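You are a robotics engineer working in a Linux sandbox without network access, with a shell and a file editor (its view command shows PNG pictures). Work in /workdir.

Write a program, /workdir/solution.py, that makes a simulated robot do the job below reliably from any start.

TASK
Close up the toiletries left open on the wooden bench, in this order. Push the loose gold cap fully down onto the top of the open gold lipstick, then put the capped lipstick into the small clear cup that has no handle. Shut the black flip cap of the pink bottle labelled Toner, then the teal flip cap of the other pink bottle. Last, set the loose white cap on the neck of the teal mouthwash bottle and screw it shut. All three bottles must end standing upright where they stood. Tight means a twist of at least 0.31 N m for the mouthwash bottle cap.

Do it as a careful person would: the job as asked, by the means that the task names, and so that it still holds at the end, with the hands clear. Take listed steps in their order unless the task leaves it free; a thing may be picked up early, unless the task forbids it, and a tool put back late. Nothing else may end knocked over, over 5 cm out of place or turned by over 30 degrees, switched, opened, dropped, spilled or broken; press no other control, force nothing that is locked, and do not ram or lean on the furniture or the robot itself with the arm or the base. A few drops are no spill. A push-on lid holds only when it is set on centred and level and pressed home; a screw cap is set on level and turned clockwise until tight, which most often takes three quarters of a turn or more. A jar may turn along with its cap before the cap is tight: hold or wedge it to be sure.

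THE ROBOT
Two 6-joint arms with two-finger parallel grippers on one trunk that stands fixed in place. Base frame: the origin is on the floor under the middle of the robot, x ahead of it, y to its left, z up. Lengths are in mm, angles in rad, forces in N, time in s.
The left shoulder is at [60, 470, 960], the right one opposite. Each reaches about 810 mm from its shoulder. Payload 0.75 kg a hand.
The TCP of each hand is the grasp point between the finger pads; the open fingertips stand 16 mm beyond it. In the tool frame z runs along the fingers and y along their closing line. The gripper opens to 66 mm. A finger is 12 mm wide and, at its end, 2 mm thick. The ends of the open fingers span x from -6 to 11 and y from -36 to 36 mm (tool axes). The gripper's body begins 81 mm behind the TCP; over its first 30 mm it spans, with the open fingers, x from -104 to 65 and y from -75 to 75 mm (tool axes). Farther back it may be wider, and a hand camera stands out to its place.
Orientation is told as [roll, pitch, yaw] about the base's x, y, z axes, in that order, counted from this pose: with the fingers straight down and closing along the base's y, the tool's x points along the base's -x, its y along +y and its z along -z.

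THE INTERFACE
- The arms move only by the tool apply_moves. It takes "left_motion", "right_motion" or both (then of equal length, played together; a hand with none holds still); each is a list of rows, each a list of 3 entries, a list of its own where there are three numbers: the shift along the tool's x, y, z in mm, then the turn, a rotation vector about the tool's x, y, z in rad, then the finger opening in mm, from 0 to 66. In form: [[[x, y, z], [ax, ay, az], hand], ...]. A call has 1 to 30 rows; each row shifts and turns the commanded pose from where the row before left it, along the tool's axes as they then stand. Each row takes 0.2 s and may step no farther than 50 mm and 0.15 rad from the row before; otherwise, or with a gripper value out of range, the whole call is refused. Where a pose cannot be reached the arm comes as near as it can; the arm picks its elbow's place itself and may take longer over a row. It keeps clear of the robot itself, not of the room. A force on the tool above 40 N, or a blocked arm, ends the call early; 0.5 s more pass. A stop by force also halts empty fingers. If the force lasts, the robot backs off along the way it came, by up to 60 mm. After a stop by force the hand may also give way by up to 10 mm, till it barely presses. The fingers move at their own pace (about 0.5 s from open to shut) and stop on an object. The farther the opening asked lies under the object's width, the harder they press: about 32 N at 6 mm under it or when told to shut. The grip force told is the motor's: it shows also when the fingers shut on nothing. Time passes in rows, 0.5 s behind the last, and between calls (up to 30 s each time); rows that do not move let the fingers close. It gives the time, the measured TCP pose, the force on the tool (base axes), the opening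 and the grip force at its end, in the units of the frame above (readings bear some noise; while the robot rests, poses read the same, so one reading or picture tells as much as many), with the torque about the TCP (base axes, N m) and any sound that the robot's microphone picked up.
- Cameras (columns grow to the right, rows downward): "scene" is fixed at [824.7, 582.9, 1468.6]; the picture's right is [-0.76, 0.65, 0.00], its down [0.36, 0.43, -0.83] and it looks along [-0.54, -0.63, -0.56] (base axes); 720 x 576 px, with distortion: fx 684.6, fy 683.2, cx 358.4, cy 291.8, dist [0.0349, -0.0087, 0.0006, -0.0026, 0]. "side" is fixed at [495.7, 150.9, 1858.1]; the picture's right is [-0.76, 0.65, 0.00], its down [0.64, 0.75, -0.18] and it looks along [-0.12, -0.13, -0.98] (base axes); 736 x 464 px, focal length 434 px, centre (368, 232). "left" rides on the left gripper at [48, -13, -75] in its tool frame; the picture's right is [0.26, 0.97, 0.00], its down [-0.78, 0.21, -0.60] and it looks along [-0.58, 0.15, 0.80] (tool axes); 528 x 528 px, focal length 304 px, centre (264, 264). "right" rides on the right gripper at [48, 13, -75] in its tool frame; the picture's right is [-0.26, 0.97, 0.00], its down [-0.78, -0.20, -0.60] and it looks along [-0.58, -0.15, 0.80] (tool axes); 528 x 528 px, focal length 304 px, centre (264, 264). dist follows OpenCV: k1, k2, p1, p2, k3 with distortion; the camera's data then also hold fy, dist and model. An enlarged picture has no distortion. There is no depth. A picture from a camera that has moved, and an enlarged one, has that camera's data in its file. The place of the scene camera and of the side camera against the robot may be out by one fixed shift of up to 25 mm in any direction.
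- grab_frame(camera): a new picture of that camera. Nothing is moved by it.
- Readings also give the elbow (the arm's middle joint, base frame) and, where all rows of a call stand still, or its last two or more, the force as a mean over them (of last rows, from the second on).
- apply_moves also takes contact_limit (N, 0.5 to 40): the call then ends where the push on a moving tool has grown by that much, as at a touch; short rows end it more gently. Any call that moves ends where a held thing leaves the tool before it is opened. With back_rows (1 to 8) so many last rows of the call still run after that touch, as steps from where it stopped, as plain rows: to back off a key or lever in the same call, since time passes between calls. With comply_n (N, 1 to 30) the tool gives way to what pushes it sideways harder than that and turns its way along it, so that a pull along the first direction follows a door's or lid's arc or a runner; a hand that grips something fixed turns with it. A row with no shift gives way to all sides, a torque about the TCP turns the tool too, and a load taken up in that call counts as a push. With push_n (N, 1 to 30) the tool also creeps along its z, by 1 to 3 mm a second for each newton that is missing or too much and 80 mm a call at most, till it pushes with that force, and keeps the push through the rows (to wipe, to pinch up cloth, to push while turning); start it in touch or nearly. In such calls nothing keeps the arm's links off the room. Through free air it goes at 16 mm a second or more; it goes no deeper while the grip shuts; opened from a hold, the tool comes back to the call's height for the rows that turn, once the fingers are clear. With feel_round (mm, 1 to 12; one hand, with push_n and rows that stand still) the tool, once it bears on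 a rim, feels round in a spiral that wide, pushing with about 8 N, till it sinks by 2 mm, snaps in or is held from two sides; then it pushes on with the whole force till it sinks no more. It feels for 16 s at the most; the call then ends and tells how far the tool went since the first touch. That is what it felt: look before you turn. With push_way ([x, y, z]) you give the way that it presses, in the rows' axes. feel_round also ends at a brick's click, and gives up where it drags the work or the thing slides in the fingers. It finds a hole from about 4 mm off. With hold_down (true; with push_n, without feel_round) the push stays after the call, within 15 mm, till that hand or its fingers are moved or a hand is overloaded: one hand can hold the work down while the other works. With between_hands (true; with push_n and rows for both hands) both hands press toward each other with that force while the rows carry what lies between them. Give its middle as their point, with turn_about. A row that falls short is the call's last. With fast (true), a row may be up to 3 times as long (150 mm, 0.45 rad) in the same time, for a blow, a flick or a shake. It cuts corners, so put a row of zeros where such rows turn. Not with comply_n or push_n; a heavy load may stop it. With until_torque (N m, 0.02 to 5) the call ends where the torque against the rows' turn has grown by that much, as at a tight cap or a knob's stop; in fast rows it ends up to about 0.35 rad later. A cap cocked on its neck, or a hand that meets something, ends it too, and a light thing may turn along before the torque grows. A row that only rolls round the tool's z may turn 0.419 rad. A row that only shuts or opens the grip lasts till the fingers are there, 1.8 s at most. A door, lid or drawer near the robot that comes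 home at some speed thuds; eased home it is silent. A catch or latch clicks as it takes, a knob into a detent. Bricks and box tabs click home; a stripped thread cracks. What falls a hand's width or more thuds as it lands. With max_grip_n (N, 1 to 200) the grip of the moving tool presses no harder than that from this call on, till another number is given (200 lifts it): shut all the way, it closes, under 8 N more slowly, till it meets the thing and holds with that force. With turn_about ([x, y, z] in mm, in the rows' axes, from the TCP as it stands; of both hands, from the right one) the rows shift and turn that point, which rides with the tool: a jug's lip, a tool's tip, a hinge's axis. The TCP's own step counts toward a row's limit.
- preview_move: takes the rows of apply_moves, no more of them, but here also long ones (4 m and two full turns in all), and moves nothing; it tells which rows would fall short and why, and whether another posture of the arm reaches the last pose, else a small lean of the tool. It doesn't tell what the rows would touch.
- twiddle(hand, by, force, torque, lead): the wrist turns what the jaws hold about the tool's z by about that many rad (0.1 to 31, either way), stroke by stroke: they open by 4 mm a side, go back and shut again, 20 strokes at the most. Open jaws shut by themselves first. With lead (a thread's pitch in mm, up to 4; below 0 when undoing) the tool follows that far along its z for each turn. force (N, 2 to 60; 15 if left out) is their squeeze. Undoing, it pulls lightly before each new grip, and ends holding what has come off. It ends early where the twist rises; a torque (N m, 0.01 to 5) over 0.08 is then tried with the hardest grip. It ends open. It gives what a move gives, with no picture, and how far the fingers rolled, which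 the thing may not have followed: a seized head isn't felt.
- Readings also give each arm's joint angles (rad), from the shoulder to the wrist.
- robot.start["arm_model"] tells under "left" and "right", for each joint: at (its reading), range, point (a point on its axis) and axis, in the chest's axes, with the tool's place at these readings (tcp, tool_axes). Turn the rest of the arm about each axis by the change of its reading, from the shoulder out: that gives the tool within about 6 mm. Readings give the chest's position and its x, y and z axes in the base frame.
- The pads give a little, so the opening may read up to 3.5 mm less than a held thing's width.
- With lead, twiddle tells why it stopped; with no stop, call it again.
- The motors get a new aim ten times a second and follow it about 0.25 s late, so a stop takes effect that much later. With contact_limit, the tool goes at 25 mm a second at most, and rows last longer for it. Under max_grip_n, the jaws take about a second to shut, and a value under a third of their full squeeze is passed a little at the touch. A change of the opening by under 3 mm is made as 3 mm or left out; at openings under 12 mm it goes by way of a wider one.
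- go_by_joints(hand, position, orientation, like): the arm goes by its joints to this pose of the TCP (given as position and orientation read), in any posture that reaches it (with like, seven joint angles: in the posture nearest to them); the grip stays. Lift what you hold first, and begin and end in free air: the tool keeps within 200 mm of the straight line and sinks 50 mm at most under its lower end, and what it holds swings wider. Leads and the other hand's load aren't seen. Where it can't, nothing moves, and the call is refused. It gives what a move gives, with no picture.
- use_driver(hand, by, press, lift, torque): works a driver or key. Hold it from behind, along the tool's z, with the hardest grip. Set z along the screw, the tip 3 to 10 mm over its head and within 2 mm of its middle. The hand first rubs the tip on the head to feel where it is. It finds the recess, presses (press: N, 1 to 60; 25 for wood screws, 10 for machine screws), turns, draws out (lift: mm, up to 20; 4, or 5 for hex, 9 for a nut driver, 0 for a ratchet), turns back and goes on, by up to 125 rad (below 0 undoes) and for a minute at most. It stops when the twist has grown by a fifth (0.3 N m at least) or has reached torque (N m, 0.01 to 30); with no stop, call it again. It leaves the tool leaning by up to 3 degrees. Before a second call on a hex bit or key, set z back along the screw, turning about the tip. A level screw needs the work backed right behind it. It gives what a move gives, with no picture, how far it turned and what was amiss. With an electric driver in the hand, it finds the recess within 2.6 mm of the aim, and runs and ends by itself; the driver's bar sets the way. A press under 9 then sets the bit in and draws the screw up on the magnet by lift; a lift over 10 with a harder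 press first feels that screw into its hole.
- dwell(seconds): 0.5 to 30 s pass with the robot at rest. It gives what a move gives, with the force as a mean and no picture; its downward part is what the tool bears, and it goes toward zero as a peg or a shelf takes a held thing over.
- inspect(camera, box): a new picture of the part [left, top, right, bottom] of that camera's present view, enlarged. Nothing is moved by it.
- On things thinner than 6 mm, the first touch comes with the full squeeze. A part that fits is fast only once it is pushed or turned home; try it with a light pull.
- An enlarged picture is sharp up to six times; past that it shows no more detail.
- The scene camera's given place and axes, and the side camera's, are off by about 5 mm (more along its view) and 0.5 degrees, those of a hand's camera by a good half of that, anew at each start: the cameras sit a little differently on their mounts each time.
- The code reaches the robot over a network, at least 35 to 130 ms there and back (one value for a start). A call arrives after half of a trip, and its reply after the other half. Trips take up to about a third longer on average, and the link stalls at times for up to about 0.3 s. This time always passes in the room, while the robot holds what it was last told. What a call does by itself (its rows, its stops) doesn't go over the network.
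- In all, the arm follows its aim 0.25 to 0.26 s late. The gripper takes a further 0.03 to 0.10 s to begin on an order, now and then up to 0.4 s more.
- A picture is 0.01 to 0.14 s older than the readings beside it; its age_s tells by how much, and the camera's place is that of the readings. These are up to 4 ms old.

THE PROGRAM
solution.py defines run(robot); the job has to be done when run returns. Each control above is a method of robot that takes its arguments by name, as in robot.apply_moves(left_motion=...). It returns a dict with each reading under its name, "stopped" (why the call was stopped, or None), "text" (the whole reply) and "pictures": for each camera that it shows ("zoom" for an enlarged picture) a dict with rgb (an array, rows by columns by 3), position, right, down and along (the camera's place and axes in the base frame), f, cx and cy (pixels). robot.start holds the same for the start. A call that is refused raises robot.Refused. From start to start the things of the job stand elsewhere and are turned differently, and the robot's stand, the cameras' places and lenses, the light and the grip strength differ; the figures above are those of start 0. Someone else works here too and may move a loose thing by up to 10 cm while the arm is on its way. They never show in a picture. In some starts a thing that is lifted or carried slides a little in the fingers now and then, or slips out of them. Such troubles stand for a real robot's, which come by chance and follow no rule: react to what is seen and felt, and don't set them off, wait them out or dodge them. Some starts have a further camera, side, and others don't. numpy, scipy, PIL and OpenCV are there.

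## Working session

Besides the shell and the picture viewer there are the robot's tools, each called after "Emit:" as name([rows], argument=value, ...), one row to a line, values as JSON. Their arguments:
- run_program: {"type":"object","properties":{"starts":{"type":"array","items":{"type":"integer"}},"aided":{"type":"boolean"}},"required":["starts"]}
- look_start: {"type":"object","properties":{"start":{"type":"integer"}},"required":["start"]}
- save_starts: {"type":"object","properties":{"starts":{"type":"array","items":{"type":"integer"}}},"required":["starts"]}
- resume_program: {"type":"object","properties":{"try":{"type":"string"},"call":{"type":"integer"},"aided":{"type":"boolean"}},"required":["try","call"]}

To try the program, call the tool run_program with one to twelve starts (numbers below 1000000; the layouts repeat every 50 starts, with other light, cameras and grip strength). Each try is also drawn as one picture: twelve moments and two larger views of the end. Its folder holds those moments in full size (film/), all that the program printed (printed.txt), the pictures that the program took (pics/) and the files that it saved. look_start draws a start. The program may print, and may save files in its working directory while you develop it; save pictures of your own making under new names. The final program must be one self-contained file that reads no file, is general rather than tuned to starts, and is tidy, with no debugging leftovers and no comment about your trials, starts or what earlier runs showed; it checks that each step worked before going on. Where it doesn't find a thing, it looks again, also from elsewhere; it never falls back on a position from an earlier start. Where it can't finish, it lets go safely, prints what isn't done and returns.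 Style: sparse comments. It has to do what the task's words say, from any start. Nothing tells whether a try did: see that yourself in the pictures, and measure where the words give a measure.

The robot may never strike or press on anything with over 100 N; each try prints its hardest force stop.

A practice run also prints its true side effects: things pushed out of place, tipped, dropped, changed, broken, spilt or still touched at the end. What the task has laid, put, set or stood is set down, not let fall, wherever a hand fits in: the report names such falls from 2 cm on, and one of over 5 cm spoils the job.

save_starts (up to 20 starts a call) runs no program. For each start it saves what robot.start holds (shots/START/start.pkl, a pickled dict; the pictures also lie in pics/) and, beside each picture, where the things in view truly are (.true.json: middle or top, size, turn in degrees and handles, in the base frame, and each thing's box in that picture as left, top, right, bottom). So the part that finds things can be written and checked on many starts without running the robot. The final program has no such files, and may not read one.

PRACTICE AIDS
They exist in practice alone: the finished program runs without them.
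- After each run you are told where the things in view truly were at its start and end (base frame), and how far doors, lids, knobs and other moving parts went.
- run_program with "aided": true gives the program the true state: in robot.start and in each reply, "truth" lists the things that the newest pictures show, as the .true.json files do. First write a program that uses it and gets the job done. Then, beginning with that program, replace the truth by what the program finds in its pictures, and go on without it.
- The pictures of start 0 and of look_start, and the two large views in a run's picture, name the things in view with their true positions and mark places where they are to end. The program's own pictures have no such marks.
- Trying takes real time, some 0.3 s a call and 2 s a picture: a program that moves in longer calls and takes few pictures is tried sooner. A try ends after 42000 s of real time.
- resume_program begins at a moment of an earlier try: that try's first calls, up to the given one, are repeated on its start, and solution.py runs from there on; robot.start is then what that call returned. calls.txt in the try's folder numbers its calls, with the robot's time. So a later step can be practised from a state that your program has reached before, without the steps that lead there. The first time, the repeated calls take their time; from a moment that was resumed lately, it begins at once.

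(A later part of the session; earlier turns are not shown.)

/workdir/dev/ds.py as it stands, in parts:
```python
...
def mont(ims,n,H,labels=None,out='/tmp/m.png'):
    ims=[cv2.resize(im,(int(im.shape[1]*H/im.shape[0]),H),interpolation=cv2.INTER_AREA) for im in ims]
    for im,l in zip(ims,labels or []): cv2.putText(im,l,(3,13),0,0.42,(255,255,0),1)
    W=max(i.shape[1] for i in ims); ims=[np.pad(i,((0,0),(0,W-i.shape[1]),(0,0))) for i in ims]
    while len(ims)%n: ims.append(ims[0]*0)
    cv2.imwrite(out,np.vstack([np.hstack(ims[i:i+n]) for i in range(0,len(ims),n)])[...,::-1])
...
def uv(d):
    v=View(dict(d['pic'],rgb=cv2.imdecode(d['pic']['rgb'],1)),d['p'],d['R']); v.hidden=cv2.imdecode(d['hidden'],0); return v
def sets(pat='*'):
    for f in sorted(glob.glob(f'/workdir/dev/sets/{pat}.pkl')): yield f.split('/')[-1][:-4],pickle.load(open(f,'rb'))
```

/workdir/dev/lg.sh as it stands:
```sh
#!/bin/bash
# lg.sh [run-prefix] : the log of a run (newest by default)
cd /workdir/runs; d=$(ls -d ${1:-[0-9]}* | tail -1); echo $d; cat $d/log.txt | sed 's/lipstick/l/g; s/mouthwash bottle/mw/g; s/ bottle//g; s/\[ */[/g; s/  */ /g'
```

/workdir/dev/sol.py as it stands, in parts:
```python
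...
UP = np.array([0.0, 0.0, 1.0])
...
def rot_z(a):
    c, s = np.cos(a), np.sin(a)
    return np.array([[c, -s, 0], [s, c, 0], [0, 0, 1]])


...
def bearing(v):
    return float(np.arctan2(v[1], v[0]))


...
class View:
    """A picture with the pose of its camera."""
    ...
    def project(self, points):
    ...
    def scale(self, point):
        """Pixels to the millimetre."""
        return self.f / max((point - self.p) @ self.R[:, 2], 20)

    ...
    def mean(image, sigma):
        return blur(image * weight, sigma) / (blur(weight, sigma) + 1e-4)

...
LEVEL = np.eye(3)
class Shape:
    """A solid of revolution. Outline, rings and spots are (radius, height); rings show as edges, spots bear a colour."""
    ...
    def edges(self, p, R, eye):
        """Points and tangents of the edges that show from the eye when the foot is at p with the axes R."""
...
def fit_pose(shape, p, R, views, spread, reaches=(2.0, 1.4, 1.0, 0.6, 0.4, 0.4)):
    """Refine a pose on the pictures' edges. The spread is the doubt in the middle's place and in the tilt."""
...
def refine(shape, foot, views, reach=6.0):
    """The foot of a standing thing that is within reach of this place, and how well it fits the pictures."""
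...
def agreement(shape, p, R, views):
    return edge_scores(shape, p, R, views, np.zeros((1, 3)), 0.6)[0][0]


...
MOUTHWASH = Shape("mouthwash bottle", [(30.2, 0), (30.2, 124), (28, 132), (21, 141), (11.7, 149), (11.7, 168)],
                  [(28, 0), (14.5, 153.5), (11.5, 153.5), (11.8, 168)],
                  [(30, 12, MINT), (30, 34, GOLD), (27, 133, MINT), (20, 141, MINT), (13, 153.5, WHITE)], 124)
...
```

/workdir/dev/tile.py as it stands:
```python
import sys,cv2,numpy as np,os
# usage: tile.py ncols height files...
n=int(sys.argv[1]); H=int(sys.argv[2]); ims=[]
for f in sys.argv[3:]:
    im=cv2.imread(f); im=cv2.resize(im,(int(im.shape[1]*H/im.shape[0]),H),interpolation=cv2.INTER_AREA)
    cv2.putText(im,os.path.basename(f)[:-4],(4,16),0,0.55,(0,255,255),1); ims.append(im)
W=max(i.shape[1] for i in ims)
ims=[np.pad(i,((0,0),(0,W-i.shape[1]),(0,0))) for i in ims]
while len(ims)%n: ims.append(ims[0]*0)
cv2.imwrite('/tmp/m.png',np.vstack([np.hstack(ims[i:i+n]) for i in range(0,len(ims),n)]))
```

```bash
cd /workdir/dev; ./lg.sh 023_start9 | cut -c1-170 | awk '/plan_swipe/{p=1} p' | grep -v '\] roll' | head -190
```

```text
[109 219] plan_swipe right [3.6 8.1 -4.7] 
[111 225] travel r to [592.8 -63.5 177.3] miss [-1.9 1.3 -0.9] ang 0.2 
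[113 225] locate toner [592.7 -64.3] moved [-0.1 -0.7] err [2.7 5.7 1.8] fit 0.88 seen True 
[114 229] glide r to [637.7 -62.7 194.7] miss [-1.9 -0.9 -2.2] ang 0.4 
[115 231] glide r to [637.8 -65.9 194.7] miss [0.8 0.2 -4.5] ang 0.3 
[116 234] glide r to [637.8 -65.9 164.7] miss [-0.3 1.3 -9.1] ang 0.7 
[117 237] glide r to [617.8 -66.6 164.7] miss [0.3 0.6 0.3] ang 0.3 T: toner b lid [607 -70 1010] a80.6
[118 239] glide r to [602.8 -67.1 164.7] miss [0.9 0.6 -0.4] ang 0.2 T: toner b lid [598 -70 1007] a47.9
[119 241] glide r to [595.8 -67.3 162.7] miss [-1.8 0.8 -0.6] ang 0.4 T: toner b lid [593 -70 1003] a28.3
[120 242] glide r to [590.8 -67.5 159.7] miss [1.1 -0.7 -0.2] ang 0.3 T: toner b lid [591 -70 1001] a19.9
[121 244] rise 20 op 60.1 
[123 248] glide r to [592.7 -64.3 177.7] miss [0.7 -1.9 2.7] ang 0.4 
[125 248] locate toner [594.4 -62.5] moved [1.6 1.8] err [4.4 7.5 1.8] fit 0.74 seen True 
[126 252] glide r to [589.4 -62.7 176.8] miss [-1.3 1.6 0.6] ang 0.3 
[127 254] glide r to [586.4 -62.8 156.8] miss [-1.5 0.1 -4.6] ang 0.6 T: toner b lid [590 -70 997] a5.6
[129 257] settle r to [586.4 -62.8 154.4] miss [0.2 0.3 0.5] ang 0.1 
[130 259] dip 5.0 at [586.9 -62.2 153. ] 
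[130 259] press 3 [0.8 0.1 3.6] F [-15.6 -7.6 -5.8] op 0.0 [] 
[131 261] press 5 [-0.8 -0.8 1.7] F [0.5 2.5 9.3] op 0.0 [] T: toner b lid [589 -70 996] a2.7
[132 262] HEARD click
[132 262] press 7 [-2.8 -1.9 0.3] F [10.4 5.5 14.7] op 0.0 ['click'] T: toner b lid [589 -70 995] a-0.0
[133 263] press -> True [-2.5 -1.8 0.5] 
[134 265] rise 15 op 0.0 
[135 267] glide r to [594.4 -62.5 177.8] miss [-0.7 -0.6 0.9] ang 0.2 
[137 267] locate toner [599.3 -55. ] moved [5. 7.5] err [9.3 15. 1.8] fit 0.62 seen True 
[137 267] shut_lid DONE ========== 
[138 274] travel r to [310.1 -470.1 290. ] miss [-2.4 0.7 3.4] ang 0.6 
[138 274] plan_swipe right [3.3 1.1 -9.4] 
[140 278] travel r to [574.6 -293.5 184.6] miss [2.4 1.7 1.5] ang 0.4 
[142 278] locate cleanser [575.5 -293.7] moved [0.1 -0.2] err [5.5 6.3 1.8] fit 0.66 seen True 
[143 282] glide r to [529.6 -293.7 201.6] miss [-1.1 0.2 -0. ] ang 0.5 
[144 285] glide r to [529.6 -294.1 201.6] miss [-0.3 -0. -1.1] ang 0.2 
[145 287] glide r to [529.6 -294.1 171.6] miss [1.1 -0. 1.8] ang 0.4 
[146 290] glide r to [549.6 -294.1 171.6] miss [0.1 -0.7 2.8] ang 0.3 T: cleanser b lid [554 -300 1018] a75.8
[147 292] glide r to [564.6 -294.1 171.6] miss [0.5 -0.3 1.3] ang 0.1 T: cleanser b lid [562 -300 1015] a48.8
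[148 294] glide r to [571.6 -294.1 169.6] miss [3.6 -1.4 -0.6] ang 0.6 T: cleanser b lid [566 -300 1012] a32.3
[149 296] glide r to [576.6 -294.1 166.6] miss [0.4 0.4 2.3] ang 0.5 T: cleanser b lid [567 -300 1011] a28.9
[150 298] rise 20 op 59.5 
[152 301] glide r to [574.6 -293.7 184.6] miss [-0.9 -1.1 -0.9] ang 0.2 
[154 301] locate cleanser [575.9 -293.8] moved [0.3 -0.1] err [5.9 6.2 1.8] fit 0.67 seen True 
[155 305] glide r to [580. -293.8 183.6] miss [0. -1.8 -0.6] ang 0.5 
[156 308] glide r to [583. -293.8 163.6] miss [0.6 0.4 0.2] ang 0.2 T: cleanser b lid [569 -300 1007] a16.6
[161 316] settle r to [583. -293.8 161.2] miss [-0.4 -0.3 0.9] ang 0.2 T: cleanser b lid [570 -300 1004] a6.0
[162 318] dip 5.0 at [583. -293.7 158.3] 
[162 318] press 3 [0.1 0. 2. ] F [5.4 0.7 2.3] op 0.0 [] 
[163 319] HEARD click
[163 319] press 5 [0.2 0. -0.2] F [22.6 6.8 20.2] op 0.0 ['click'] T: cleanser b lid [570 -300 1002] a-0.0
[164 320] press -> True [-0. 0.1 0.2] 
[165 322] rise 15 op 0.0 
[166 325] glide r to [575. -293.8 184.6] miss [0.3 -0.4 -0.1] ang 0.1 
[168 325] locate cleanser [575.9 -294.4] moved [0. -0.6] err [5.9 5.6 1.8] fit 0.75 seen True 
[168 325] shut_lid DONE ========== 
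[170 332] travel r to [435.3 -285.3 76.5] miss [-0.5 0.2 0.3] ang 0.4 
[172 332] locate mw cap [435.1 -286.1] moved [-0.2 -0.8] err [5.1 3.9 1.8] fit 0.90 seen True 
[174 337] settle r to [435.1 -286.1 30.5] miss [0.2 0. 1.2] ang 0.4 
[176 337] locate mw cap [434.7 -286. ] moved [-0.4 0.1] err [4.7 4. 1.8] fit 0.90 seen True 
[177 342] glide r to [434.7 -286. 13.7] miss [0.3 0.2 0. ] ang 0.4 
[182 350] settle r to [434.7 -286. 10.7] miss [0. 0.4 0. ] ang 0.2 
[183 351] grasp mw cap op 28.3 at [8.2 -0. 19.7] lean 0.54 
[184 353] rise 25 op 28.3 T: mw b cap [428 -289 884]
[185 358] travel r to [478.4 -44.7 208.7] miss [-1.1 1.7 -2.8] ang 0.5 T: mw b cap [474 -49 1063]
[187 358] locate mw [477.5 -46.1] moved [-0.9 -1.5] err [1.5 3.9 1.8] fit 0.80 seen True | held at [8.2 -0.2 20.6] lean -31.0 side 0.4 err [3.1 5.2 0.4] 
[190 365] settle r to [477.5 -46.1 188.8] miss [0.3 0.7 -0. ] ang 0.3 T: mw b cap [474 -50 1047] t1
[192 365] locate mw [477.5 -46.3] moved [-0. -0.1] err [1.5 3.7 1.8] fit 0.75 seen True | held at [8.1 -0.3 20.9] lean -30.7 side 0.5 err [3.6 5.3 0.8] 
[193 369] glide r to [477.7 -46. 173.8] miss [-0.2 -0.6 1.8] ang 0.1 T: mw b cap [475 -51 1034]
[203 386] settle r to [477.7 -46. 171.8] miss [-1. 0.5 -3. ] ang 0.8 T: mw b cap [473 -51 1027] t1
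[204 388] dip 9.0 at [477.7 -45. 167.7] 
[205 390] rise 10 op 28.3 T: mw b cap [473 -51 1037] t1
[208 395] settle r to [477.5 -46.3 188.8] miss [0.2 -0.5 0.8] ang 0.1 T: mw b cap [474 -51 1048] t1
[210 395] locate mw [477.4 -46.3] moved [-0.2 -0.1] err [1.4 3.7 1.8] fit 0.74 seen True | held at [8.1 -0.3 20.7] lean -30.6 side 0.5 err [3.1 4.9 0.5] 
[211 399] glide r to [478. -45.7 173.8] miss [0.1 0.4 -1.3] ang 0.2 T: mw b cap [474 -50 1031]
[221 415] settle r to [478. -45.7 171.8] miss [-0.6 -0. -0.2] ang 0.1 
[222 417] dip 11.8 at [478.1 -45.1 168. ] T: mw b cap [475 -50 1026] t1
[223 419] rise 10 op 28.3 T: mw b cap [475 -50 1038] t1
[229 430] settle r to [477.4 -46.3 188.8] miss [-0.1 0.1 1. ] ang 0.2 T: mw b cap [474 -51 1048] t1
[231 430] locate mw [477.7 -46.3] moved [0.3 -0. ] err [1.7 3.7 1.8] fit 0.77 seen True | held at [8.1 -0.3 20.8] lean -30.6 side 0.5 err [3.4 4.8 0.9] 
[232 433] glide r to [477.5 -46.6 173.8] miss [0.5 0.2 0.3] ang 0.2 T: mw b cap [474 -51 1032] t1
[235 438] settle r to [477.5 -46.6 171.8] miss [-0.3 -0. 0.4] ang 0.2 
[236 440] dip 12.4 at [478.8 -45.8 167.9] T: mw b cap [475 -50 1026] t1
[237 442] rise 10 op 28.3 T: mw b cap [475 -50 1034] t1
[238 444] settle r to [477.7 -46.3 188.8] miss [0.3 0.3 1. ] ang 0.1 T: mw b cap [474 -50 1048]
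[240 444] locate mw [477.5 -46.3] moved [-0.2 0. ] err [1.5 3.7 1.8] fit 0.75 seen True | held at [8.2 -0.3 20.7] lean -30.6 side 0.3 err [3.6 4.4 1. ] 
[241 449] glide r to [477.3 -45.7 173.8] miss [0.4 0.2 -1.4] ang 0.1 T: mw b cap [474 -50 1031] t1
[242 450] settle r to [477.3 -45.7 171.8] miss [-0.1 0.2 1.2] ang 0.3 
[243 453] dip 13.2 at [478.9 -45.3 168. ] T: mw b cap [476 -49 1026] t1
[244 454] rise 10 op 28.3 T: mw b cap [477 -49 1036] t1
[248 461] settle r to [477.5 -46.3 188.8] miss [0.2 -0.4 -0.2] ang 0.4 T: mw b cap [475 -51 1047]
[250 461] locate mw [477.4 -46.5] moved [-0.1 -0.2] err [1.4 3.5 1.8] fit 0.76 seen True | held at [8.2 -0.3 20.7] lean -30.6 side 0.4 err [3.2 4.4 0.7] 
[251 465] glide r to [478. -46.7 173.8] miss [-0.1 0.5 2.9] ang 0.4 T: mw b cap [474 -51 1035] t1
[261 482] settle r to [478. -46.7 171.8] miss [-0.5 0.3 1.8] ang 0.2 T: mw b cap [474 -51 1032]
[262 484] dip 13.8 at [478.6 -45.6 168. ] T: mw b cap [475 -50 1026] t1
[263 486] rise 10 op 28.3 T: mw b cap [475 -51 1033] t1
[271 500] settle r to [477.4 -46.5 188.8] miss [-0.2 0.4 -1.4] ang 0.3 T: mw b cap [474 -51 1046]
[273 500] locate mw [477.4 -46.5] moved [0. 0.] err [1.4 3.5 1.8] fit 0.76 seen True | held at [8.1 -0.3 20.8] lean -30.6 side 0.5 err [3.2 4.8 1. ] 
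[274 503] glide r to [477.6 -46.2 173.8] miss [0.2 0.7 0.4] ang 0.2 T: mw b cap [474 -50 1033]
[278 510] settle r to [477.6 -46.2 171.8] miss [0.1 -0.3 -0.4] ang 0.2 T: mw b cap [474 -51 1030]
[279 512] dip 11.6 at [478.4 -45.8 167.8] T: mw b cap [475 -50 1026] t1
[280 514] rise 10 op 28.3 T: mw b cap [473 -51 1033] t1
[283 520] settle r to [477.4 -46.5 188.8] miss [-0.1 -0. -0.3] ang 0.1 T: mw b cap [474 -51 1047] t1
[285 520] locate mw [477.6 -46.3] moved [0.2 0.2] err [1.6 3.7 1.8] fit 0.76 seen True | held at [8.1 -0.3 20.8] lean -30.6 side 0.3 err [3.4 4.9 0.5] 
[286 524] glide r to [478.6 -45.2 173.8] miss [0.2 0.6 5.9] ang 0.4 T: mw b cap [475 -49 1038] t1
[289 529] settle r to [478.6 -45.2 171.8] miss [-0.1 -0.1 -0.5] ang 0.2 T: mw b cap [475 -50 1030]
[290 531] dip 11.5 at [478.5 -45. 167.7] T: mw b cap [475 -50 1026] t1
[291 533] rise 10 op 28.3 T: mw b cap [475 -50 1036] t1
[296 541] settle r to [477.6 -46.3 188.8] miss [-0. -0.7 -1.2] ang 0.3 T: mw b cap [475 -51 1046] t1
[298 541] locate mw [477.4 -46.4] moved [-0.2 -0.2] err [1.4 3.6 1.8] fit 0.75 seen True | held at [8.1 -0.3 20.6] lean -30.5 side 0.5 err [3. 4.4 0.7] 
[299 545] glide r to [476.8 -47.1 173.8] miss [-1. -0.8 -2.1] ang 0.1 T: mw b cap [473 -53 1030]
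[309 561] settle r to [476.8 -47.1 171.8] miss [0.3 0.3 -1.5] ang 0.4 T: mw b cap [474 -51 1029]
[310 563] dip 10.5 at [476.6 -46.2 168. ] T: mw b cap [473 -51 1026] t1
[311 565] rise 10 op 28.3 T: mw b cap [474 -51 1038]
[313 568] settle r to [477.4 -46.4 188.8] miss [0.3 -0.5 0.8] ang 0.4 T: mw b cap [475 -51 1048]
[315 568] locate mw [477.5 -46.3] moved [0.1 0.1] err [1.5 3.7 1.8] fit 0.73 seen True | held at [8.1 -0.3 20.8] lean -30.5 side 0.4 err [3.3 4.7 1.2] 
[316 572] glide r to [477.8 -45.2 173.8] miss [0.1 -0.8 5.2] ang 0.4 T: mw b cap [475 -50 1037]
[320 579] settle r to [477.8 -45.2 171.8] miss [0.2 0.1 0.9] ang 0.1 T: mw b cap [474 -50 1031] t1
[321 582] dip 12.9 at [478.5 -45.4 168. ] T: mw b cap [475 -50 1026] t1
[322 583] rise 10 op 28.3 T: mw b cap [476 -49 1037] t1
[326 590] settle r to [477.5 -46.3 188.8] miss [0.5 -0. 0.2] ang 0.3 T: mw b cap [474 -51 1047]
[328 590] locate mw [477.5 -46.5] moved [-0.1 -0.2] err [1.5 3.5 1.8] fit 0.75 seen True | held at [8.1 -0.3 20.8] lean -30.4 side 0.5 err [4. 5.2 0.7] 
[329 594] glide r to [477.6 -47.2 173.8] miss [0.3 0.3 -0.3] ang 0.2 T: mw b cap [474 -51 1032]
[332 599] settle r to [477.6 -47.2 171.8] miss [0.3 0.1 -0.4] ang 0.2 T: mw b cap [474 -51 1030]
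[333 601] dip 11.6 at [477.7 -45.7 167.9] T: mw b cap [474 -50 1026] t1
[334 603] rise 10 op 28.3 T: mw b cap [474 -51 1036] t1
[338 610] settle r to [477.5 -46.5 188.8] miss [0.6 -0.1 0.7] ang 0.2 T: mw b cap [475 -51 1048] t1
[340 610] locate mw [477.7 -46.1] moved [0.3 0.4] err [1.7 3.9 1.8] fit 0.75 seen True | held at [8.1 -0.3 20.7] lean -30.4 side 0.6 err [4. 5.1 1. ] 
[341 614] glide r to [478.8 -45.8 173.8] miss [-0.1 -0.5 -0.2] ang 0.2 T: mw b cap [476 -51 1032]
[347 624] settle r to [478.8 -45.8 171.8] miss [0.2 0.3 -0.9] ang 0.2 T: mw b cap [475 -50 1029] t1
[348 626] dip 11.1 at [479.5 -45.1 160.4] T: mw b cap [476 -50 1019] t1
[348 626] press 2 [0. 0. 1.1] F [9.1 9.8 5.1] op 28.3 [] 
[349 628] press 4 [-0.7 -0.1 -0.7] F [1.2 2.6 7.5] op 28.3 [] T: mw b cap [476 -50 1017] t1
[351 630] press -> False [-0.8 -0. -0.8] 
[353 632] release op 45.5 T: mw b [473 -51 934]; mw b cap [473 -51 1016]
[354 634] rise 30 op 45.5 
[356 634] locate mw cap [476.4 -46.5] moved [-2.5 -0.7] err [3.4 4.5 1.5] fit 0.85 seen True 
[356 634] cap_mouthwash DONE ========== 
[357 640] travel r to [310.1 -470.1 290. ] miss [0.6 0.1 -1.7] ang 0.7 
[357 640] plan_hold left [array([476.4, -46.5, 851. ]), array([436.4, -126.5, 851. ])] 
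[359 647] travel l to [476.4 -46.5 90. ] miss [-0.6 0.6 -1.3] ang 0.4 T: bangle [670 335 853]
[361 647] locate mw [477.1 -46.2] moved [0.7 0.2] err [4.1 4.8 1. ] fit 0.36 seen False 
[366 657] settle l to [476.4 -46.5 90. ] miss [0.4 -0.6 0.7] ang 0.2 
[367 661] glide l to [476.4 -46.5 90. ] miss [-0.7 2.4 -1.2] ang 0.5 
[368 662] grasp mw op 55.6 at [89.9 -0. 26.1] lean 1.35 T: mw b cap [475 -50 1017]
[369 664] glide l to [477.1 -45.9 10. ] miss [3.6 0.7 0.6] ang 0.7 T: mw b [476 -52 945] t1; mw b cap [476 -51 1027] t1
[370 665] glide l to [477.1 -45.9 10. ] miss [3.1 0.2 0.3] ang 0.8 
[371 667] glide l to [477.1 -45.9 10. ] miss [2.5 2.3 0.6] ang 0.5 T: mw b [477 -50 945] t1
[372 668] glide l to [477.1 -45.9 10. ] miss [2.3 0.6 0.3] ang 0.6 
[373 674] glide l to [436.4 -126.5 10. ] miss [3.6 -0.6 5.5] ang 0.8 T: mw b [433 -133 950] t1; mw b cap [432 -132 1032] t1
[379 683] settle l to [436.4 -126.5 7. ] miss [0.6 0.3 0.3] ang 0.2 T: mw b [433 -130 942]; mw b cap [433 -130 1024]
[380 686] glide l to [436.4 -126.5 -0. ] miss [-0.7 -0.7 -0.5] ang 0.2 T: mw b [432 -130 934]; mw b cap [432 -130 1017]
[381 686] carry DONE ========== 
[384 695] travel r to [435.1 -126.1 194. ] miss [-0. 1. 4.3] ang 0.5 
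[386 695] locate mw cap [435.8 -125.4] moved [0.7 0.7] err [3.8 4.6 0. ] fit 0.94 seen True 
[387 700] glide r to [435.8 -125.4 167. ] miss [0.8 -0.9 -0.5] ang 0.3 
[390 704] settle r to [435.8 -125.4 164. ] miss [-0. -0.4 1.4] ang 0.3 
[428 742] release op 44.7 
[428 742] tighten DONE ========== 
[429 744] rise 30 op 44.7 T: mw b [431 -129 934]
[430 748] travel r to [310.1 -470.1 290. ] miss [-0.1 -1.5 0.3] ang 0.6 
[431 750] glide l to [434.2 -124.8 10. ] miss [3.5 0.6 -0.6] ang 0.3 T: mw b [433 -132 943]; mw b cap [434 -132 1023]
[432 752] glide l to [434.2 -124.8 10. ] miss [1.3 1. -2.9] ang 0.4 T: mw b [433 -130 941]; mw b cap [433 -131 1021]
[433 753] glide l to [434.2 -124.8 10. ] miss [2.6 0.8 0.8] ang 0.6 T: mw b [433 -131 945]; mw b cap [432 -131 1025]
[434 755] glide l to [434.2 -124.8 10. ] miss [1.7 -0.4 0. ] ang 0.4 T: mw b [431 -131 944]
[435 760] glide l to [476.4 -46.5 10.1] miss [1.5 2. 0.2] ang 0.5 T: mw b [475 -50 944] t1; mw b cap [475 -50 1024] t1
[436 762] settle l to [476.4 -46.5 7.1] miss [0.2 1.1 1.4] ang 0.4 T: mw b cap [474 -49 1022]
[437 764] glide l to [476.4 -46.5 0.1] miss [1.1 -0.9 4.1] ang 0.5 T: mw b [473 -52 938] t1; mw b cap [473 -51 1018] t1
[438 765] carry DONE ========== T: mw b [473 -51 936]; mw b cap [473 -51 1016]
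[440 767] release op 65.5 T: mw b [472 -50 934]; mw b cap [472 -50 1014]
[441 772] glide l to [475.3 -45.8 88.5] miss [-0.4 0.4 -9.6] ang 1.1 
[443 772] locate mw [475.2 -42.9] moved [0.4 2.6] err [3.2 7.1 1. ] fit 0.42 seen True 
[443 772] screw_mouthwash DONE ========== 
[445 776] release op 65.5 
[446 781] travel l to [310.1 469.9 290. ] miss [0.4 -1.5 -0.9] ang 0.3 
[448 783] release op 56.7 
[448 783] withdraw DONE ========== 
[448 783] END 
```

```bash
cd /workdir/dev; ls ../runs/023_start9/L*.jpg | head -30 | tr '\n' ' '; python tile.py 3 520 ../runs/023_start9/L192.jpg ../runs/023_start9/L137.jpg ../runs/023_start9/L125.jpg; for r in ../runs/022_start* ../runs/023_start*; do echo $r $(grep -c 'dip' $r/log.txt) $(grep 'locate mouthwash bottle \[.*held' $r/log.txt | sed -n 2p | sed 's/.*moved//'); done
```

```text
../runs/023_start9/L052.jpg ../runs/023_start9/L055.jpg ../runs/023_start9/L063.jpg ../runs/023_start9/L068.jpg ../runs/023_start9/L090.jpg ../runs/023_start9/L093.jpg ../runs/023_start9/L113.jpg ../runs/023_start9/L125.jpg ../runs/023_start9/L137.jpg ../runs/023_start9/L142.jpg ../runs/023_start9/L154.jpg ../runs/023_start9/L168.jpg ../runs/023_start9/L172.jpg ../runs/023_start9/L176.jpg ../runs/023_start9/L187.jpg ../runs/023_start9/L192.jpg ../runs/023_start9/L210.jpg ../runs/023_start9/L231.jpg ../runs/023_start9/L240.jpg ../runs/023_start9/L250.jpg ../runs/023_start9/L273.jpg ../runs/023_start9/L285.jpg ../runs/023_start9/L298.jpg ../runs/023_start9/L315.jpg ../runs/023_start9/L328.jpg ../runs/023_start9/L340.jpg ../runs/023_start9/L356.jpg ../runs/023_start9/L361.jpg ../runs/023_start9/L386.jpg ../runs/023_start9/L443.jpg ../runs/022_start1 5 [-0.1 -0.2] err [-0.4 1.9 0.3] fit 0.81 seen True | held at [ 7.3 -0.2 19.9] lean -26.5 side -0.6 err [ 1.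 3.3 -0.1]
../runs/022_start2 7 [-0.1 -0.6] err [ 1.7 -2.5 0.2] fit 0.72 seen True | held at [10. -0.4 19.7] lean -37.4 side 0.6 err [ 3.8 -1.9 0.2]
../runs/022_start3 5 [-0.1 -0.4] err [-1.8 0.8 -0.2] fit 0.80 seen True | held at [ 6.8 -0.1 23.3] lean -15.7 side -0.2 err [-0.3 1.7 0.2]
../runs/022_start4 8 [-0.1 -0.1] err [-6.1 -2.6 0.9] fit 0.79 seen True | held at [ 6.4 -0.2 24.4] lean -14.9 side -1.2 err [-4.6 -1.5 0.9]
../runs/022_start5 3 [ 0. -0.] err [-3.8 -0.1 2. ] fit 0.83 seen True | held at [ 7.8 -0.2 21.5] lean -24.2 side 0.7 err [-2. 0.3 1.5]
../runs/022_start6 4 [-0.1 -0.7] err [1.1 5.4 0.9] fit 0.81 seen True | held at [ 4.4 -0.2 21.5] lean -9.7 side -0.0 err [1.8 5.3 1. ]
../runs/022_start7 6 [-0. 0.3] err [-2.4 3.4 0.8] fit 0.82 seen True | held at [ 3.8 -0.3 22.5] lean -6.5 side 0.2 err [-1.6 3.9 0.5]
../runs/022_start8 7 [-0.1 -0.2] err [ 3. -1.5 0.4] fit 0.82 seen True | held at [ 6.4 -0.1 24. ] lean -12.8 side -0.8 err [ 4.6 -1.3 -0. ]
../runs/023_start10 4 [-0.4 -0.3] err [-2.8 -1.5 1.6] fit 0.81 seen True | held at [ 8.6 -0.1 19.8] lean -34.1 side 0.5 err [-1.2 0.4 0.4]
../runs/023_start9 14 [-0. -0.1] err [1.5 3.7 1.8] fit 0.75 seen True | held at [ 8.1 -0.3 20.9] lean -30.7 side 0.5 err [3.6 5.3 0.8]
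```

View /tmp/m.png

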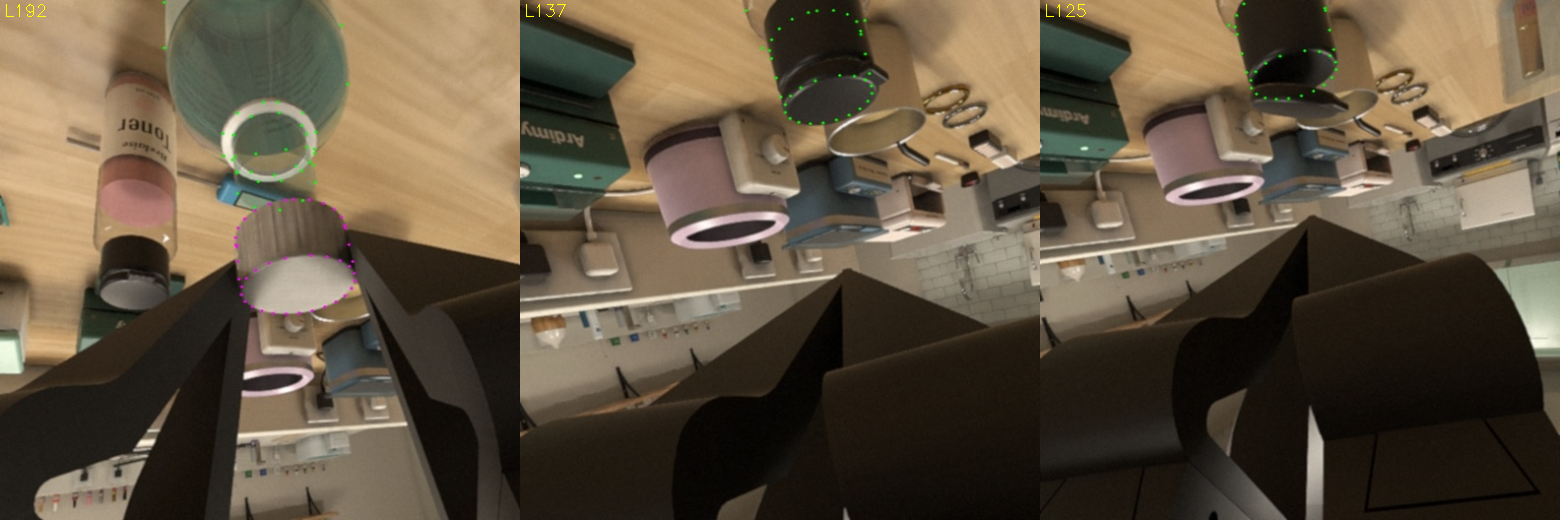

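```bash
cd /workdir/dev; cat > /tmp/t.py <<'E'
import sys; sys.path.insert(0,'/workdir/dev')
from ds import *
ims=[]
for name,D in sets():
    ls=[l for l in D['looks'] if l['name']=='mouthwash bottle' and l['held']]
    if name[-1] not in '1267': continue
    l=ls[1]; v=uv(l['close']); foot=l['foot']
    c=v.project(foot+UP*158); s=v.scale(foot+UP*158); h=int(24*s); k=400/(2*h)
    M=np.array([[k,0,200-k*c[0]],[0,k,200-k*c[1]]]); im=cv2.warpAffine(v.rgb,M,(400,400),flags=cv2.INTER_CUBIC); im2=im.copy()
    for u in v.project(MOUTHWASH.edges(foot,LEVEL,v.p)[0]): cv2.circle(im2,tuple(int(x*16) for x in M@np.r_[u,1]),24,(255,0,0),-1,cv2.LINE_AA,4)
    ims+=[im[::-1,::-1].copy(),im2[::-1,::-1].copy()]
mont(ims,4,400)
E
python /tmp/t.py
```

```text
(no output)
```

View /tmp/m.png

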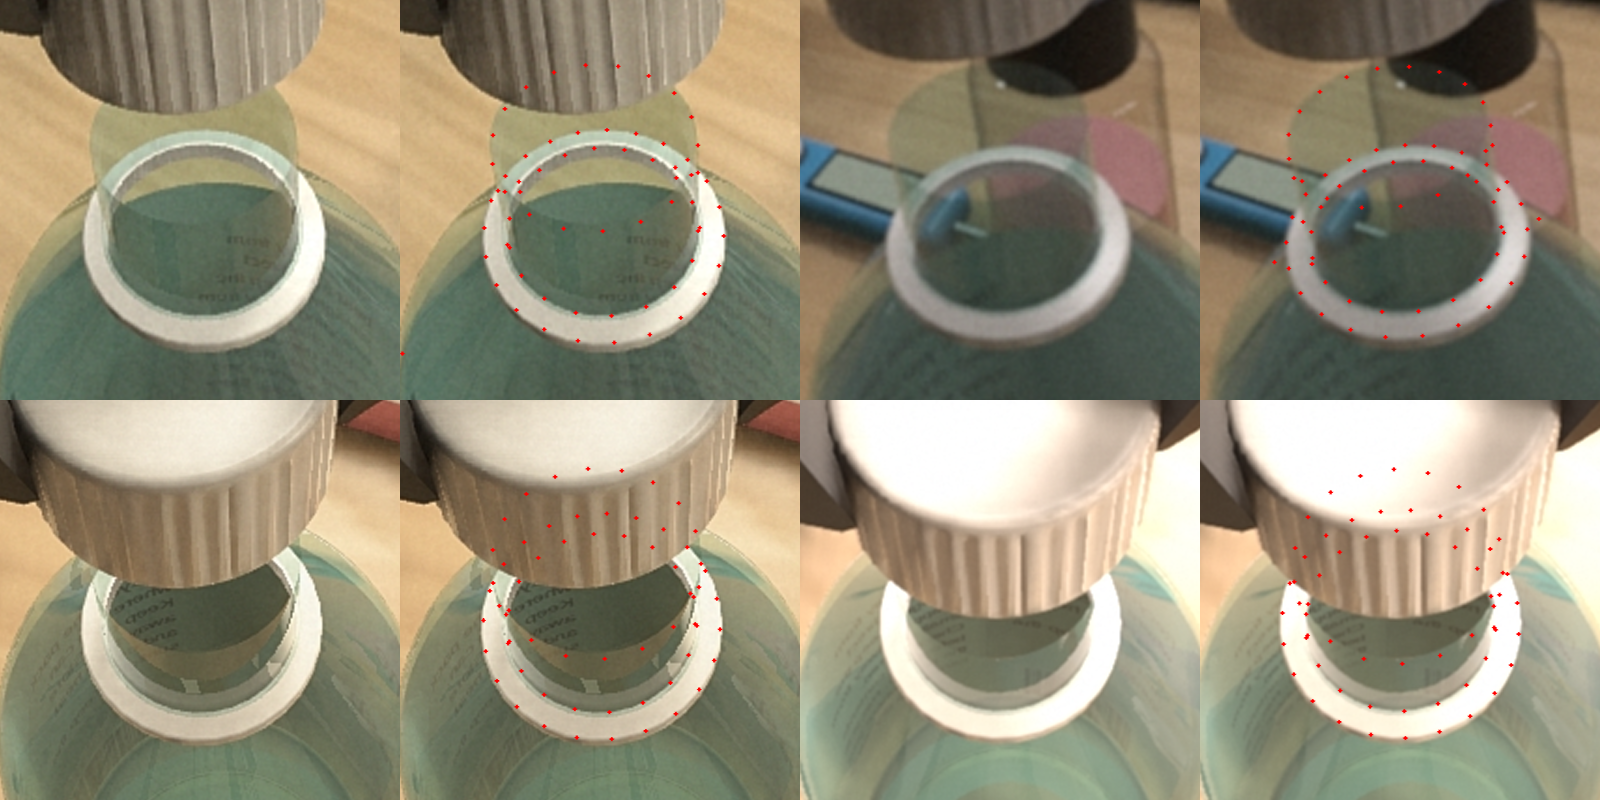

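```bash
cd /workdir/dev; cat > /tmp/t.py <<'E'
import sys; sys.path.insert(0,'/workdir/dev')
from ds import *
Ds=list(sets())
for zr in (153.5,152.5,152,151.5,151):
    sh=Shape("mouthwash bottle", MOUTHWASH.outline,[(28, 0), (14.5, zr), (11.5, zr), (11.8, 168)],MOUTHWASH.spots,124)
    out=[];fits=[];sv=[]
    for name,D in Ds:
        ls=[l for l in D['looks'] if l['name']=='mouthwash bottle' and l['held']]; r=[]
        for l in ls[:5]:
            v=uv(l['close']); foot,fit=refine(sh,l['foot'],[v]); p,R=l['tool']; cap=p+R@l['held'][1]
            T=l['truth']; e=(cap-T['mouthwash bottle cap']['centre'])-(foot-T['mouthwash bottle']['centre'])
            r.append((rot_z(bearing(foot-[60,-470,0])).T@e)[:2]); fits.append(fit)
        out.append(np.mean(r,0))
        S=D['surveys'][0]; sv.append(refine(sh,S['things']['mouthwash bottle'][0],[uv(d) for d in S['views']])[1])
    out=np.array(out); print(zr,out[:,0],out.mean(0),out.std(0),round(np.mean(fits),3),round(np.mean(sv),3))
E
python /tmp/t.py
```

```text
153.5 [1.99 1.89 1.15 1.43 1.62 1.05 0.97 2.29] [1.55 0.79] [0.45 3.47] 0.796 0.655
152.5 [1.34 0.95 0.79 1.   1.05 0.34 0.64 1.92] [1.   0.84] [0.44 3.3 ] 0.811 0.674
152 [1.11 0.63 0.65 0.83 0.85 0.21 0.5  1.75] [0.82 0.72] [0.43 2.9 ] 0.814 0.677
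151.5 [0.93 0.34 0.54 0.7  0.7  0.09 0.38 1.68] [0.67 0.74] [0.45 2.85] 0.81 0.677
151 [ 0.84  0.04  0.48  0.6   0.56 -0.    0.27  1.6 ] [0.55 0.77] [0.48 2.81] 0.802 0.674
```

```bash
cd /workdir/dev; cat > /tmp/t.py <<'E'
import sys; sys.path.insert(0,'/workdir/dev')
from ds import *
Ds=list(sets())
sh=Shape("mouthwash bottle", MOUTHWASH.outline,[(28, 0), (14.5, 152), (11.5, 152), (11.8, 168)],MOUTHWASH.spots,124)
for r0,r1,h in ((14.8,14.5,15.7),(14.6,14.3,15.7),(14.5,14.2,15.7),(14.6,14.0,15.7),(14.6,14.3,15.3),(14.6,14.3,16),(14.4,14.0,15.5)):
    cs=Shape("c", [(r0, 0), (r0-0.1, h)], [(r0, 0), (r1, h)],[])
    out=[];fits=[];zs=[]
    for name,D in Ds:
        ls=[l for l in D['looks'] if l['name']=='mouthwash bottle' and l['held']]; r=[];z=[]
        for l in ls[:4]:
            v=uv(l['close']); foot,fit=refine(sh,l['foot'],[v]); p,R=l['tool']; bare=View(v.picture,v.p,v.R)
            cap,ax=fit_pose(cs,p+R@l['held'][1],R@l['held'][2],[bare],[2, 2, 2, 0.02, 0.05]); fits.append(agreement(cs,cap,ax,[bare]))
            T=l['truth']; e=(cap+ax[:,2]*8-T['mouthwash bottle cap']['centre'])-(foot+84*UP-T['mouthwash bottle']['centre'])
            r.append((rot_z(bearing(foot-[60,-470,0])).T@e))
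        out.append(np.median(r,0))
    out=np.array(out); print(r0,r1,h,out[:,0],out.mean(0),out.std(0),round(np.mean(fits),3))
print(out)
E
python /tmp/t.py
```

```text
14.8 14.5 15.7 [1.1  0.48 0.76 0.83 0.84 0.15 0.32 0.61] [ 0.64 -0.4  -0.38] [0.29 0.12 0.2 ] 0.723
14.6 14.3 15.7 [ 0.39 -0.24  0.19  0.15  0.16 -0.45 -0.26 -0.01] [-0.01 -0.25  0.26] [0.27 0.12 0.29] 0.725
14.5 14.2 15.7 [ 0.05 -0.57 -0.12 -0.18 -0.16 -0.74 -0.56 -0.33] [-0.33 -0.17  0.57] [0.26 0.13 0.36] 0.727
14.6 14.0 15.7 [ 0.2  -0.54 -0.15 -0.2  -0.14 -0.8  -0.59 -0.32] [-0.32 -0.15  0.72] [0.3  0.12 0.45] 0.731
14.6 14.3 15.3 [-0.17 -0.92 -0.13 -0.2  -0.33 -0.76 -0.5  -0.35] [-0.42 -0.19  0.93] [0.27 0.12 0.31] 0.717
14.6 14.3 16 [ 0.79  0.33  0.38  0.41  0.56 -0.22 -0.09  0.23] [ 0.3  -0.29 -0.25] [0.31 0.12 0.29] 0.732
14.4 14.0 15.5 [-0.68 -1.41 -0.65 -0.85 -0.87 -1.31 -1.05 -0.91] [-0.97 -0.03  1.37] [0.26 0.13 0.47] 0.727
[[-0.68 -0.06  1.08]
 [-1.41  0.03  0.54]
 [-0.65 -0.01  1.63]
 [-0.85  0.12  1.3 ]
 [-0.87 -0.24  0.94]
 [-1.31  0.04  1.93]
 [-1.05  0.07  1.94]
 [-0.91 -0.23  1.62]]
```

```bash
cd /workdir/runs; for r in 022_start* 023_start*; do echo $r $(grep -m1 'locate toner' $r/log.txt | sed 's/.*moved//; s/seen.*//') '|' $(grep -m1 'locate cleanser' $r/log.txt | sed 's/.*moved//; s/seen.*//'); done | sed 's/  */ /g'; ../dev/lg.sh 023_start9 | cut -c1-200 | sed -n '16,62p'
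```

```text
022_start1 [-0.2 -0.2] err [0.6 3.3 1. ] fit 0.89 |
022_start2 [-0.8 1. ] err [ 2.4 -0.3 0.6] fit 0.86 | [0.4 0.7] err [ 3.2 -0.8 0.2] fit 0.73
022_start3 [ 0.1 -0.2] err [-1. 1.2 -0.2] fit 0.95 | [-0.2 0.2] err [-0.8 1.3 -0.2] fit 0.76
022_start4 [ 1.2 -0.9] err [-5.7 -3.9 1.4] fit 0.93 | [ 0.2 -0.2] err [-5.9 -2.9 0.6] fit 0.69
022_start5 | [-0.7 -0.1] err [-4. 0.9 2. ] fit 0.83
022_start6 [0.3 0.2] err [-0.1 6.8 1.4] fit 0.93 | [ 0.2 -0.1] err [2.7 7. 0.9] fit 0.71
022_start7 [-0.2 -0. ] err [-2.5 3.8 1.2] fit 0.93 | [ 0.3 -0.5] err [-0.6 4.2 0.8] fit 0.87
022_start8 [-0.1 0.3] err [ 4.4 -1. 0.4] fit 0.92 | [-0.1 -0.6] err [ 3.4 -2.2 0.4] fit 0.47
023_start10 [-0.2 0.6] err [-0.7 -0.7 1.6] fit 0.87 | [-0.1 -0.2] err [-1.4 -0.9 1.6] fit 0.75
023_start9 [-0.1 -0.7] err [2.7 5.7 1.8] fit 0.88 | [ 0.1 -0.2] err [5.5 6.3 1.8] fit 0.66
[79 163] settle l to [445.7 77.7 52. ] miss [0.9 -0.3 4. ] ang 0.3 
[80 166] dip 16.0 at [445.2 78.6 38. ] T: l cap [444 74 912] t1
[81 168] glide l to [445.2 78.6 29. ] miss [0.6 -0.1 -0.3] ang 0.2 T: l cap [444 74 902] t1
[81 168] press 3 [0. 0. 0.7] F [9.3 -10.9 3.1] op 19.8 [] 
[82 169] press 5 [-0.7 0.1 0.5] F [-2.6 2.8 6.8] op 19.8 [] 
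[83 170] press 7 [-1.4 0.4 0.4] F [-10.4 11.5 4.2] op 19.8 [] 
[84 171] press 9 [-1.2 0.4 0.3] F [3.5 -3.7 13.5] op 19.8 [] 
[85 172] HEARD snap
[85 172] press 11 [-1.5 0.3 -0.7] F [-4.3 5.8 11. ] op 19.8 ['snap'] 
[86 173] press -> True [-2.2 0.9 -0.3] T: l [443 76 884]; l cap [443 76 901]
[87 175] rise 25 op 19.8 T: l [442 77 908]; l cap [442 77 926]
[87 175] cap_l DONE ========== 
[88 182] travel l to [489. 301.7 185.4] miss [-1.7 -0.5 -0.3] ang 0.4 T: l [489 297 1006] t1; l cap [489 297 1023] t1
[90 182] locate rinsing cup [501.1 297. ] moved [0.5 -0.2] err [-0.9 5. 1.8] fit 0.64 seen True | held at [9.1 0.1 75.1] lean -7.2 side 0.3 err [-0.5 4.3 0.7] 
[91 186] settle l to [505.8 295.1 110.4] miss [1.1 -0.1 1.2] ang 0.3 T: l [506 290 997] t1; l cap [506 290 1014] t1
[93 186] locate rinsing cup [501.4 297.1] moved [0.2 0.1] err [-0.6 5.1 1.8] fit 0.66 seen True | held at [9.1 0.1 74.8] lean -7.0 side 0.3 err [0.7 4.5 1.5] 
[101 201] settle l to [506. 295.2 50.3] miss [-0.1 0.2 -0.1] ang 0.2 T: l [506 291 935] t1; l cap [506 291 952] t1
[102 205] glide l to [506. 295.2 9.3] miss [-0.6 0.2 1. ] ang 0.3 T: l [505 291 895] t1; l cap [505 291 912] t1
[103 207] glide l to [506. 295.2 5.3] miss [-0.5 0.4 1.9] ang 0.1 T: l [505 291 892] t1; l cap [505 291 909] t1
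[105 209] release op 26.8 T: l [506 291 889]; l cap [506 291 906]
[106 212] rise 50 op 26.8 
[107 214] glide l to [492.8 300.4 160.3] miss [-0.9 -0.9 -4.1] ang 0.6 
[108 214] stow_l DONE ========== 
[109 219] travel l to [310.1 469.9 290. ] miss [-0.9 -2.1 -2. ] ang 0.5 
[109 219] plan_swipe right [3.6 8.1 -4.7] 
[111 225] travel r to [592.8 -63.5 177.3] miss [-1.9 1.3 -0.9] ang 0.2 
[113 225] locate toner [592.7 -64.3] moved [-0.1 -0.7] err [2.7 5.7 1.8] fit 0.88 seen True 
[114 229] glide r to [637.7 -62.7 194.7] miss [-1.9 -0.9 -2.2] ang 0.4 
[115 231] glide r to [637.8 -65.9 194.7] miss [0.8 0.2 -4.5] ang 0.3 
[116 234] glide r to [637.8 -65.9 164.7] miss [-0.3 1.3 -9.1] ang 0.7 
[117 237] glide r to [617.8 -66.6 164.7] miss [0.3 0.6 0.3] ang 0.3 T: toner b lid [607 -70 1010] a80.6
[118 239] glide r to [602.8 -67.1 164.7] miss [0.9 0.6 -0.4] ang 0.2 T: toner b lid [598 -70 1007] a47.9
[119 241] glide r to [595.8 -67.3 162.7] miss [-1.8 0.8 -0.6] ang 0.4 T: toner b lid [593 -70 1003] a28.3
[120 242] glide r to [590.8 -67.5 159.7] miss [1.1 -0.7 -0.2] ang 0.3 T: toner b lid [591 -70 1001] a19.9
[121 244] rise 20 op 60.1 
[123 248] glide r to [592.7 -64.3 177.7] miss [0.7 -1.9 2.7] ang 0.4 
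[125 248] locate toner [594.4 -62.5] moved [1.6 1.8] err [4.4 7.5 1.8] fit 0.74 seen True 
[126 252] glide r to [589.4 -62.7 176.8] miss [-1.3 1.6 0.6] ang 0.3 
[127 254] glide r to [586.4 -62.8 156.8] miss [-1.5 0.1 -4.6] ang 0.6 T: toner b lid [590 -70 997] a5.6
[129 257] settle r to [586.4 -62.8 154.4] miss [0.2 0.3 0.5] ang 0.1 
[130 259] dip 5.0 at [586.9 -62.2 153. ] 
[130 259] press 3 [0.8 0.1 3.6] F [-15.6 -7.6 -5.8] op 0.0 [] 
[131 261] press 5 [-0.8 -0.8 1.7] F [0.5 2.5 9.3] op 0.0 [] T: toner b lid [589 -70 996] a2.7
[132 262] HEARD click
[132 262] press 7 [-2.8 -1.9 0.3] F [10.4 5.5 14.7] op 0.0 ['click'] T: toner b lid [589 -70 995] a-0.0
[133 263] press -> True [-2.5 -1.8 0.5] 
[134 265] rise 15 op 0.0 
```

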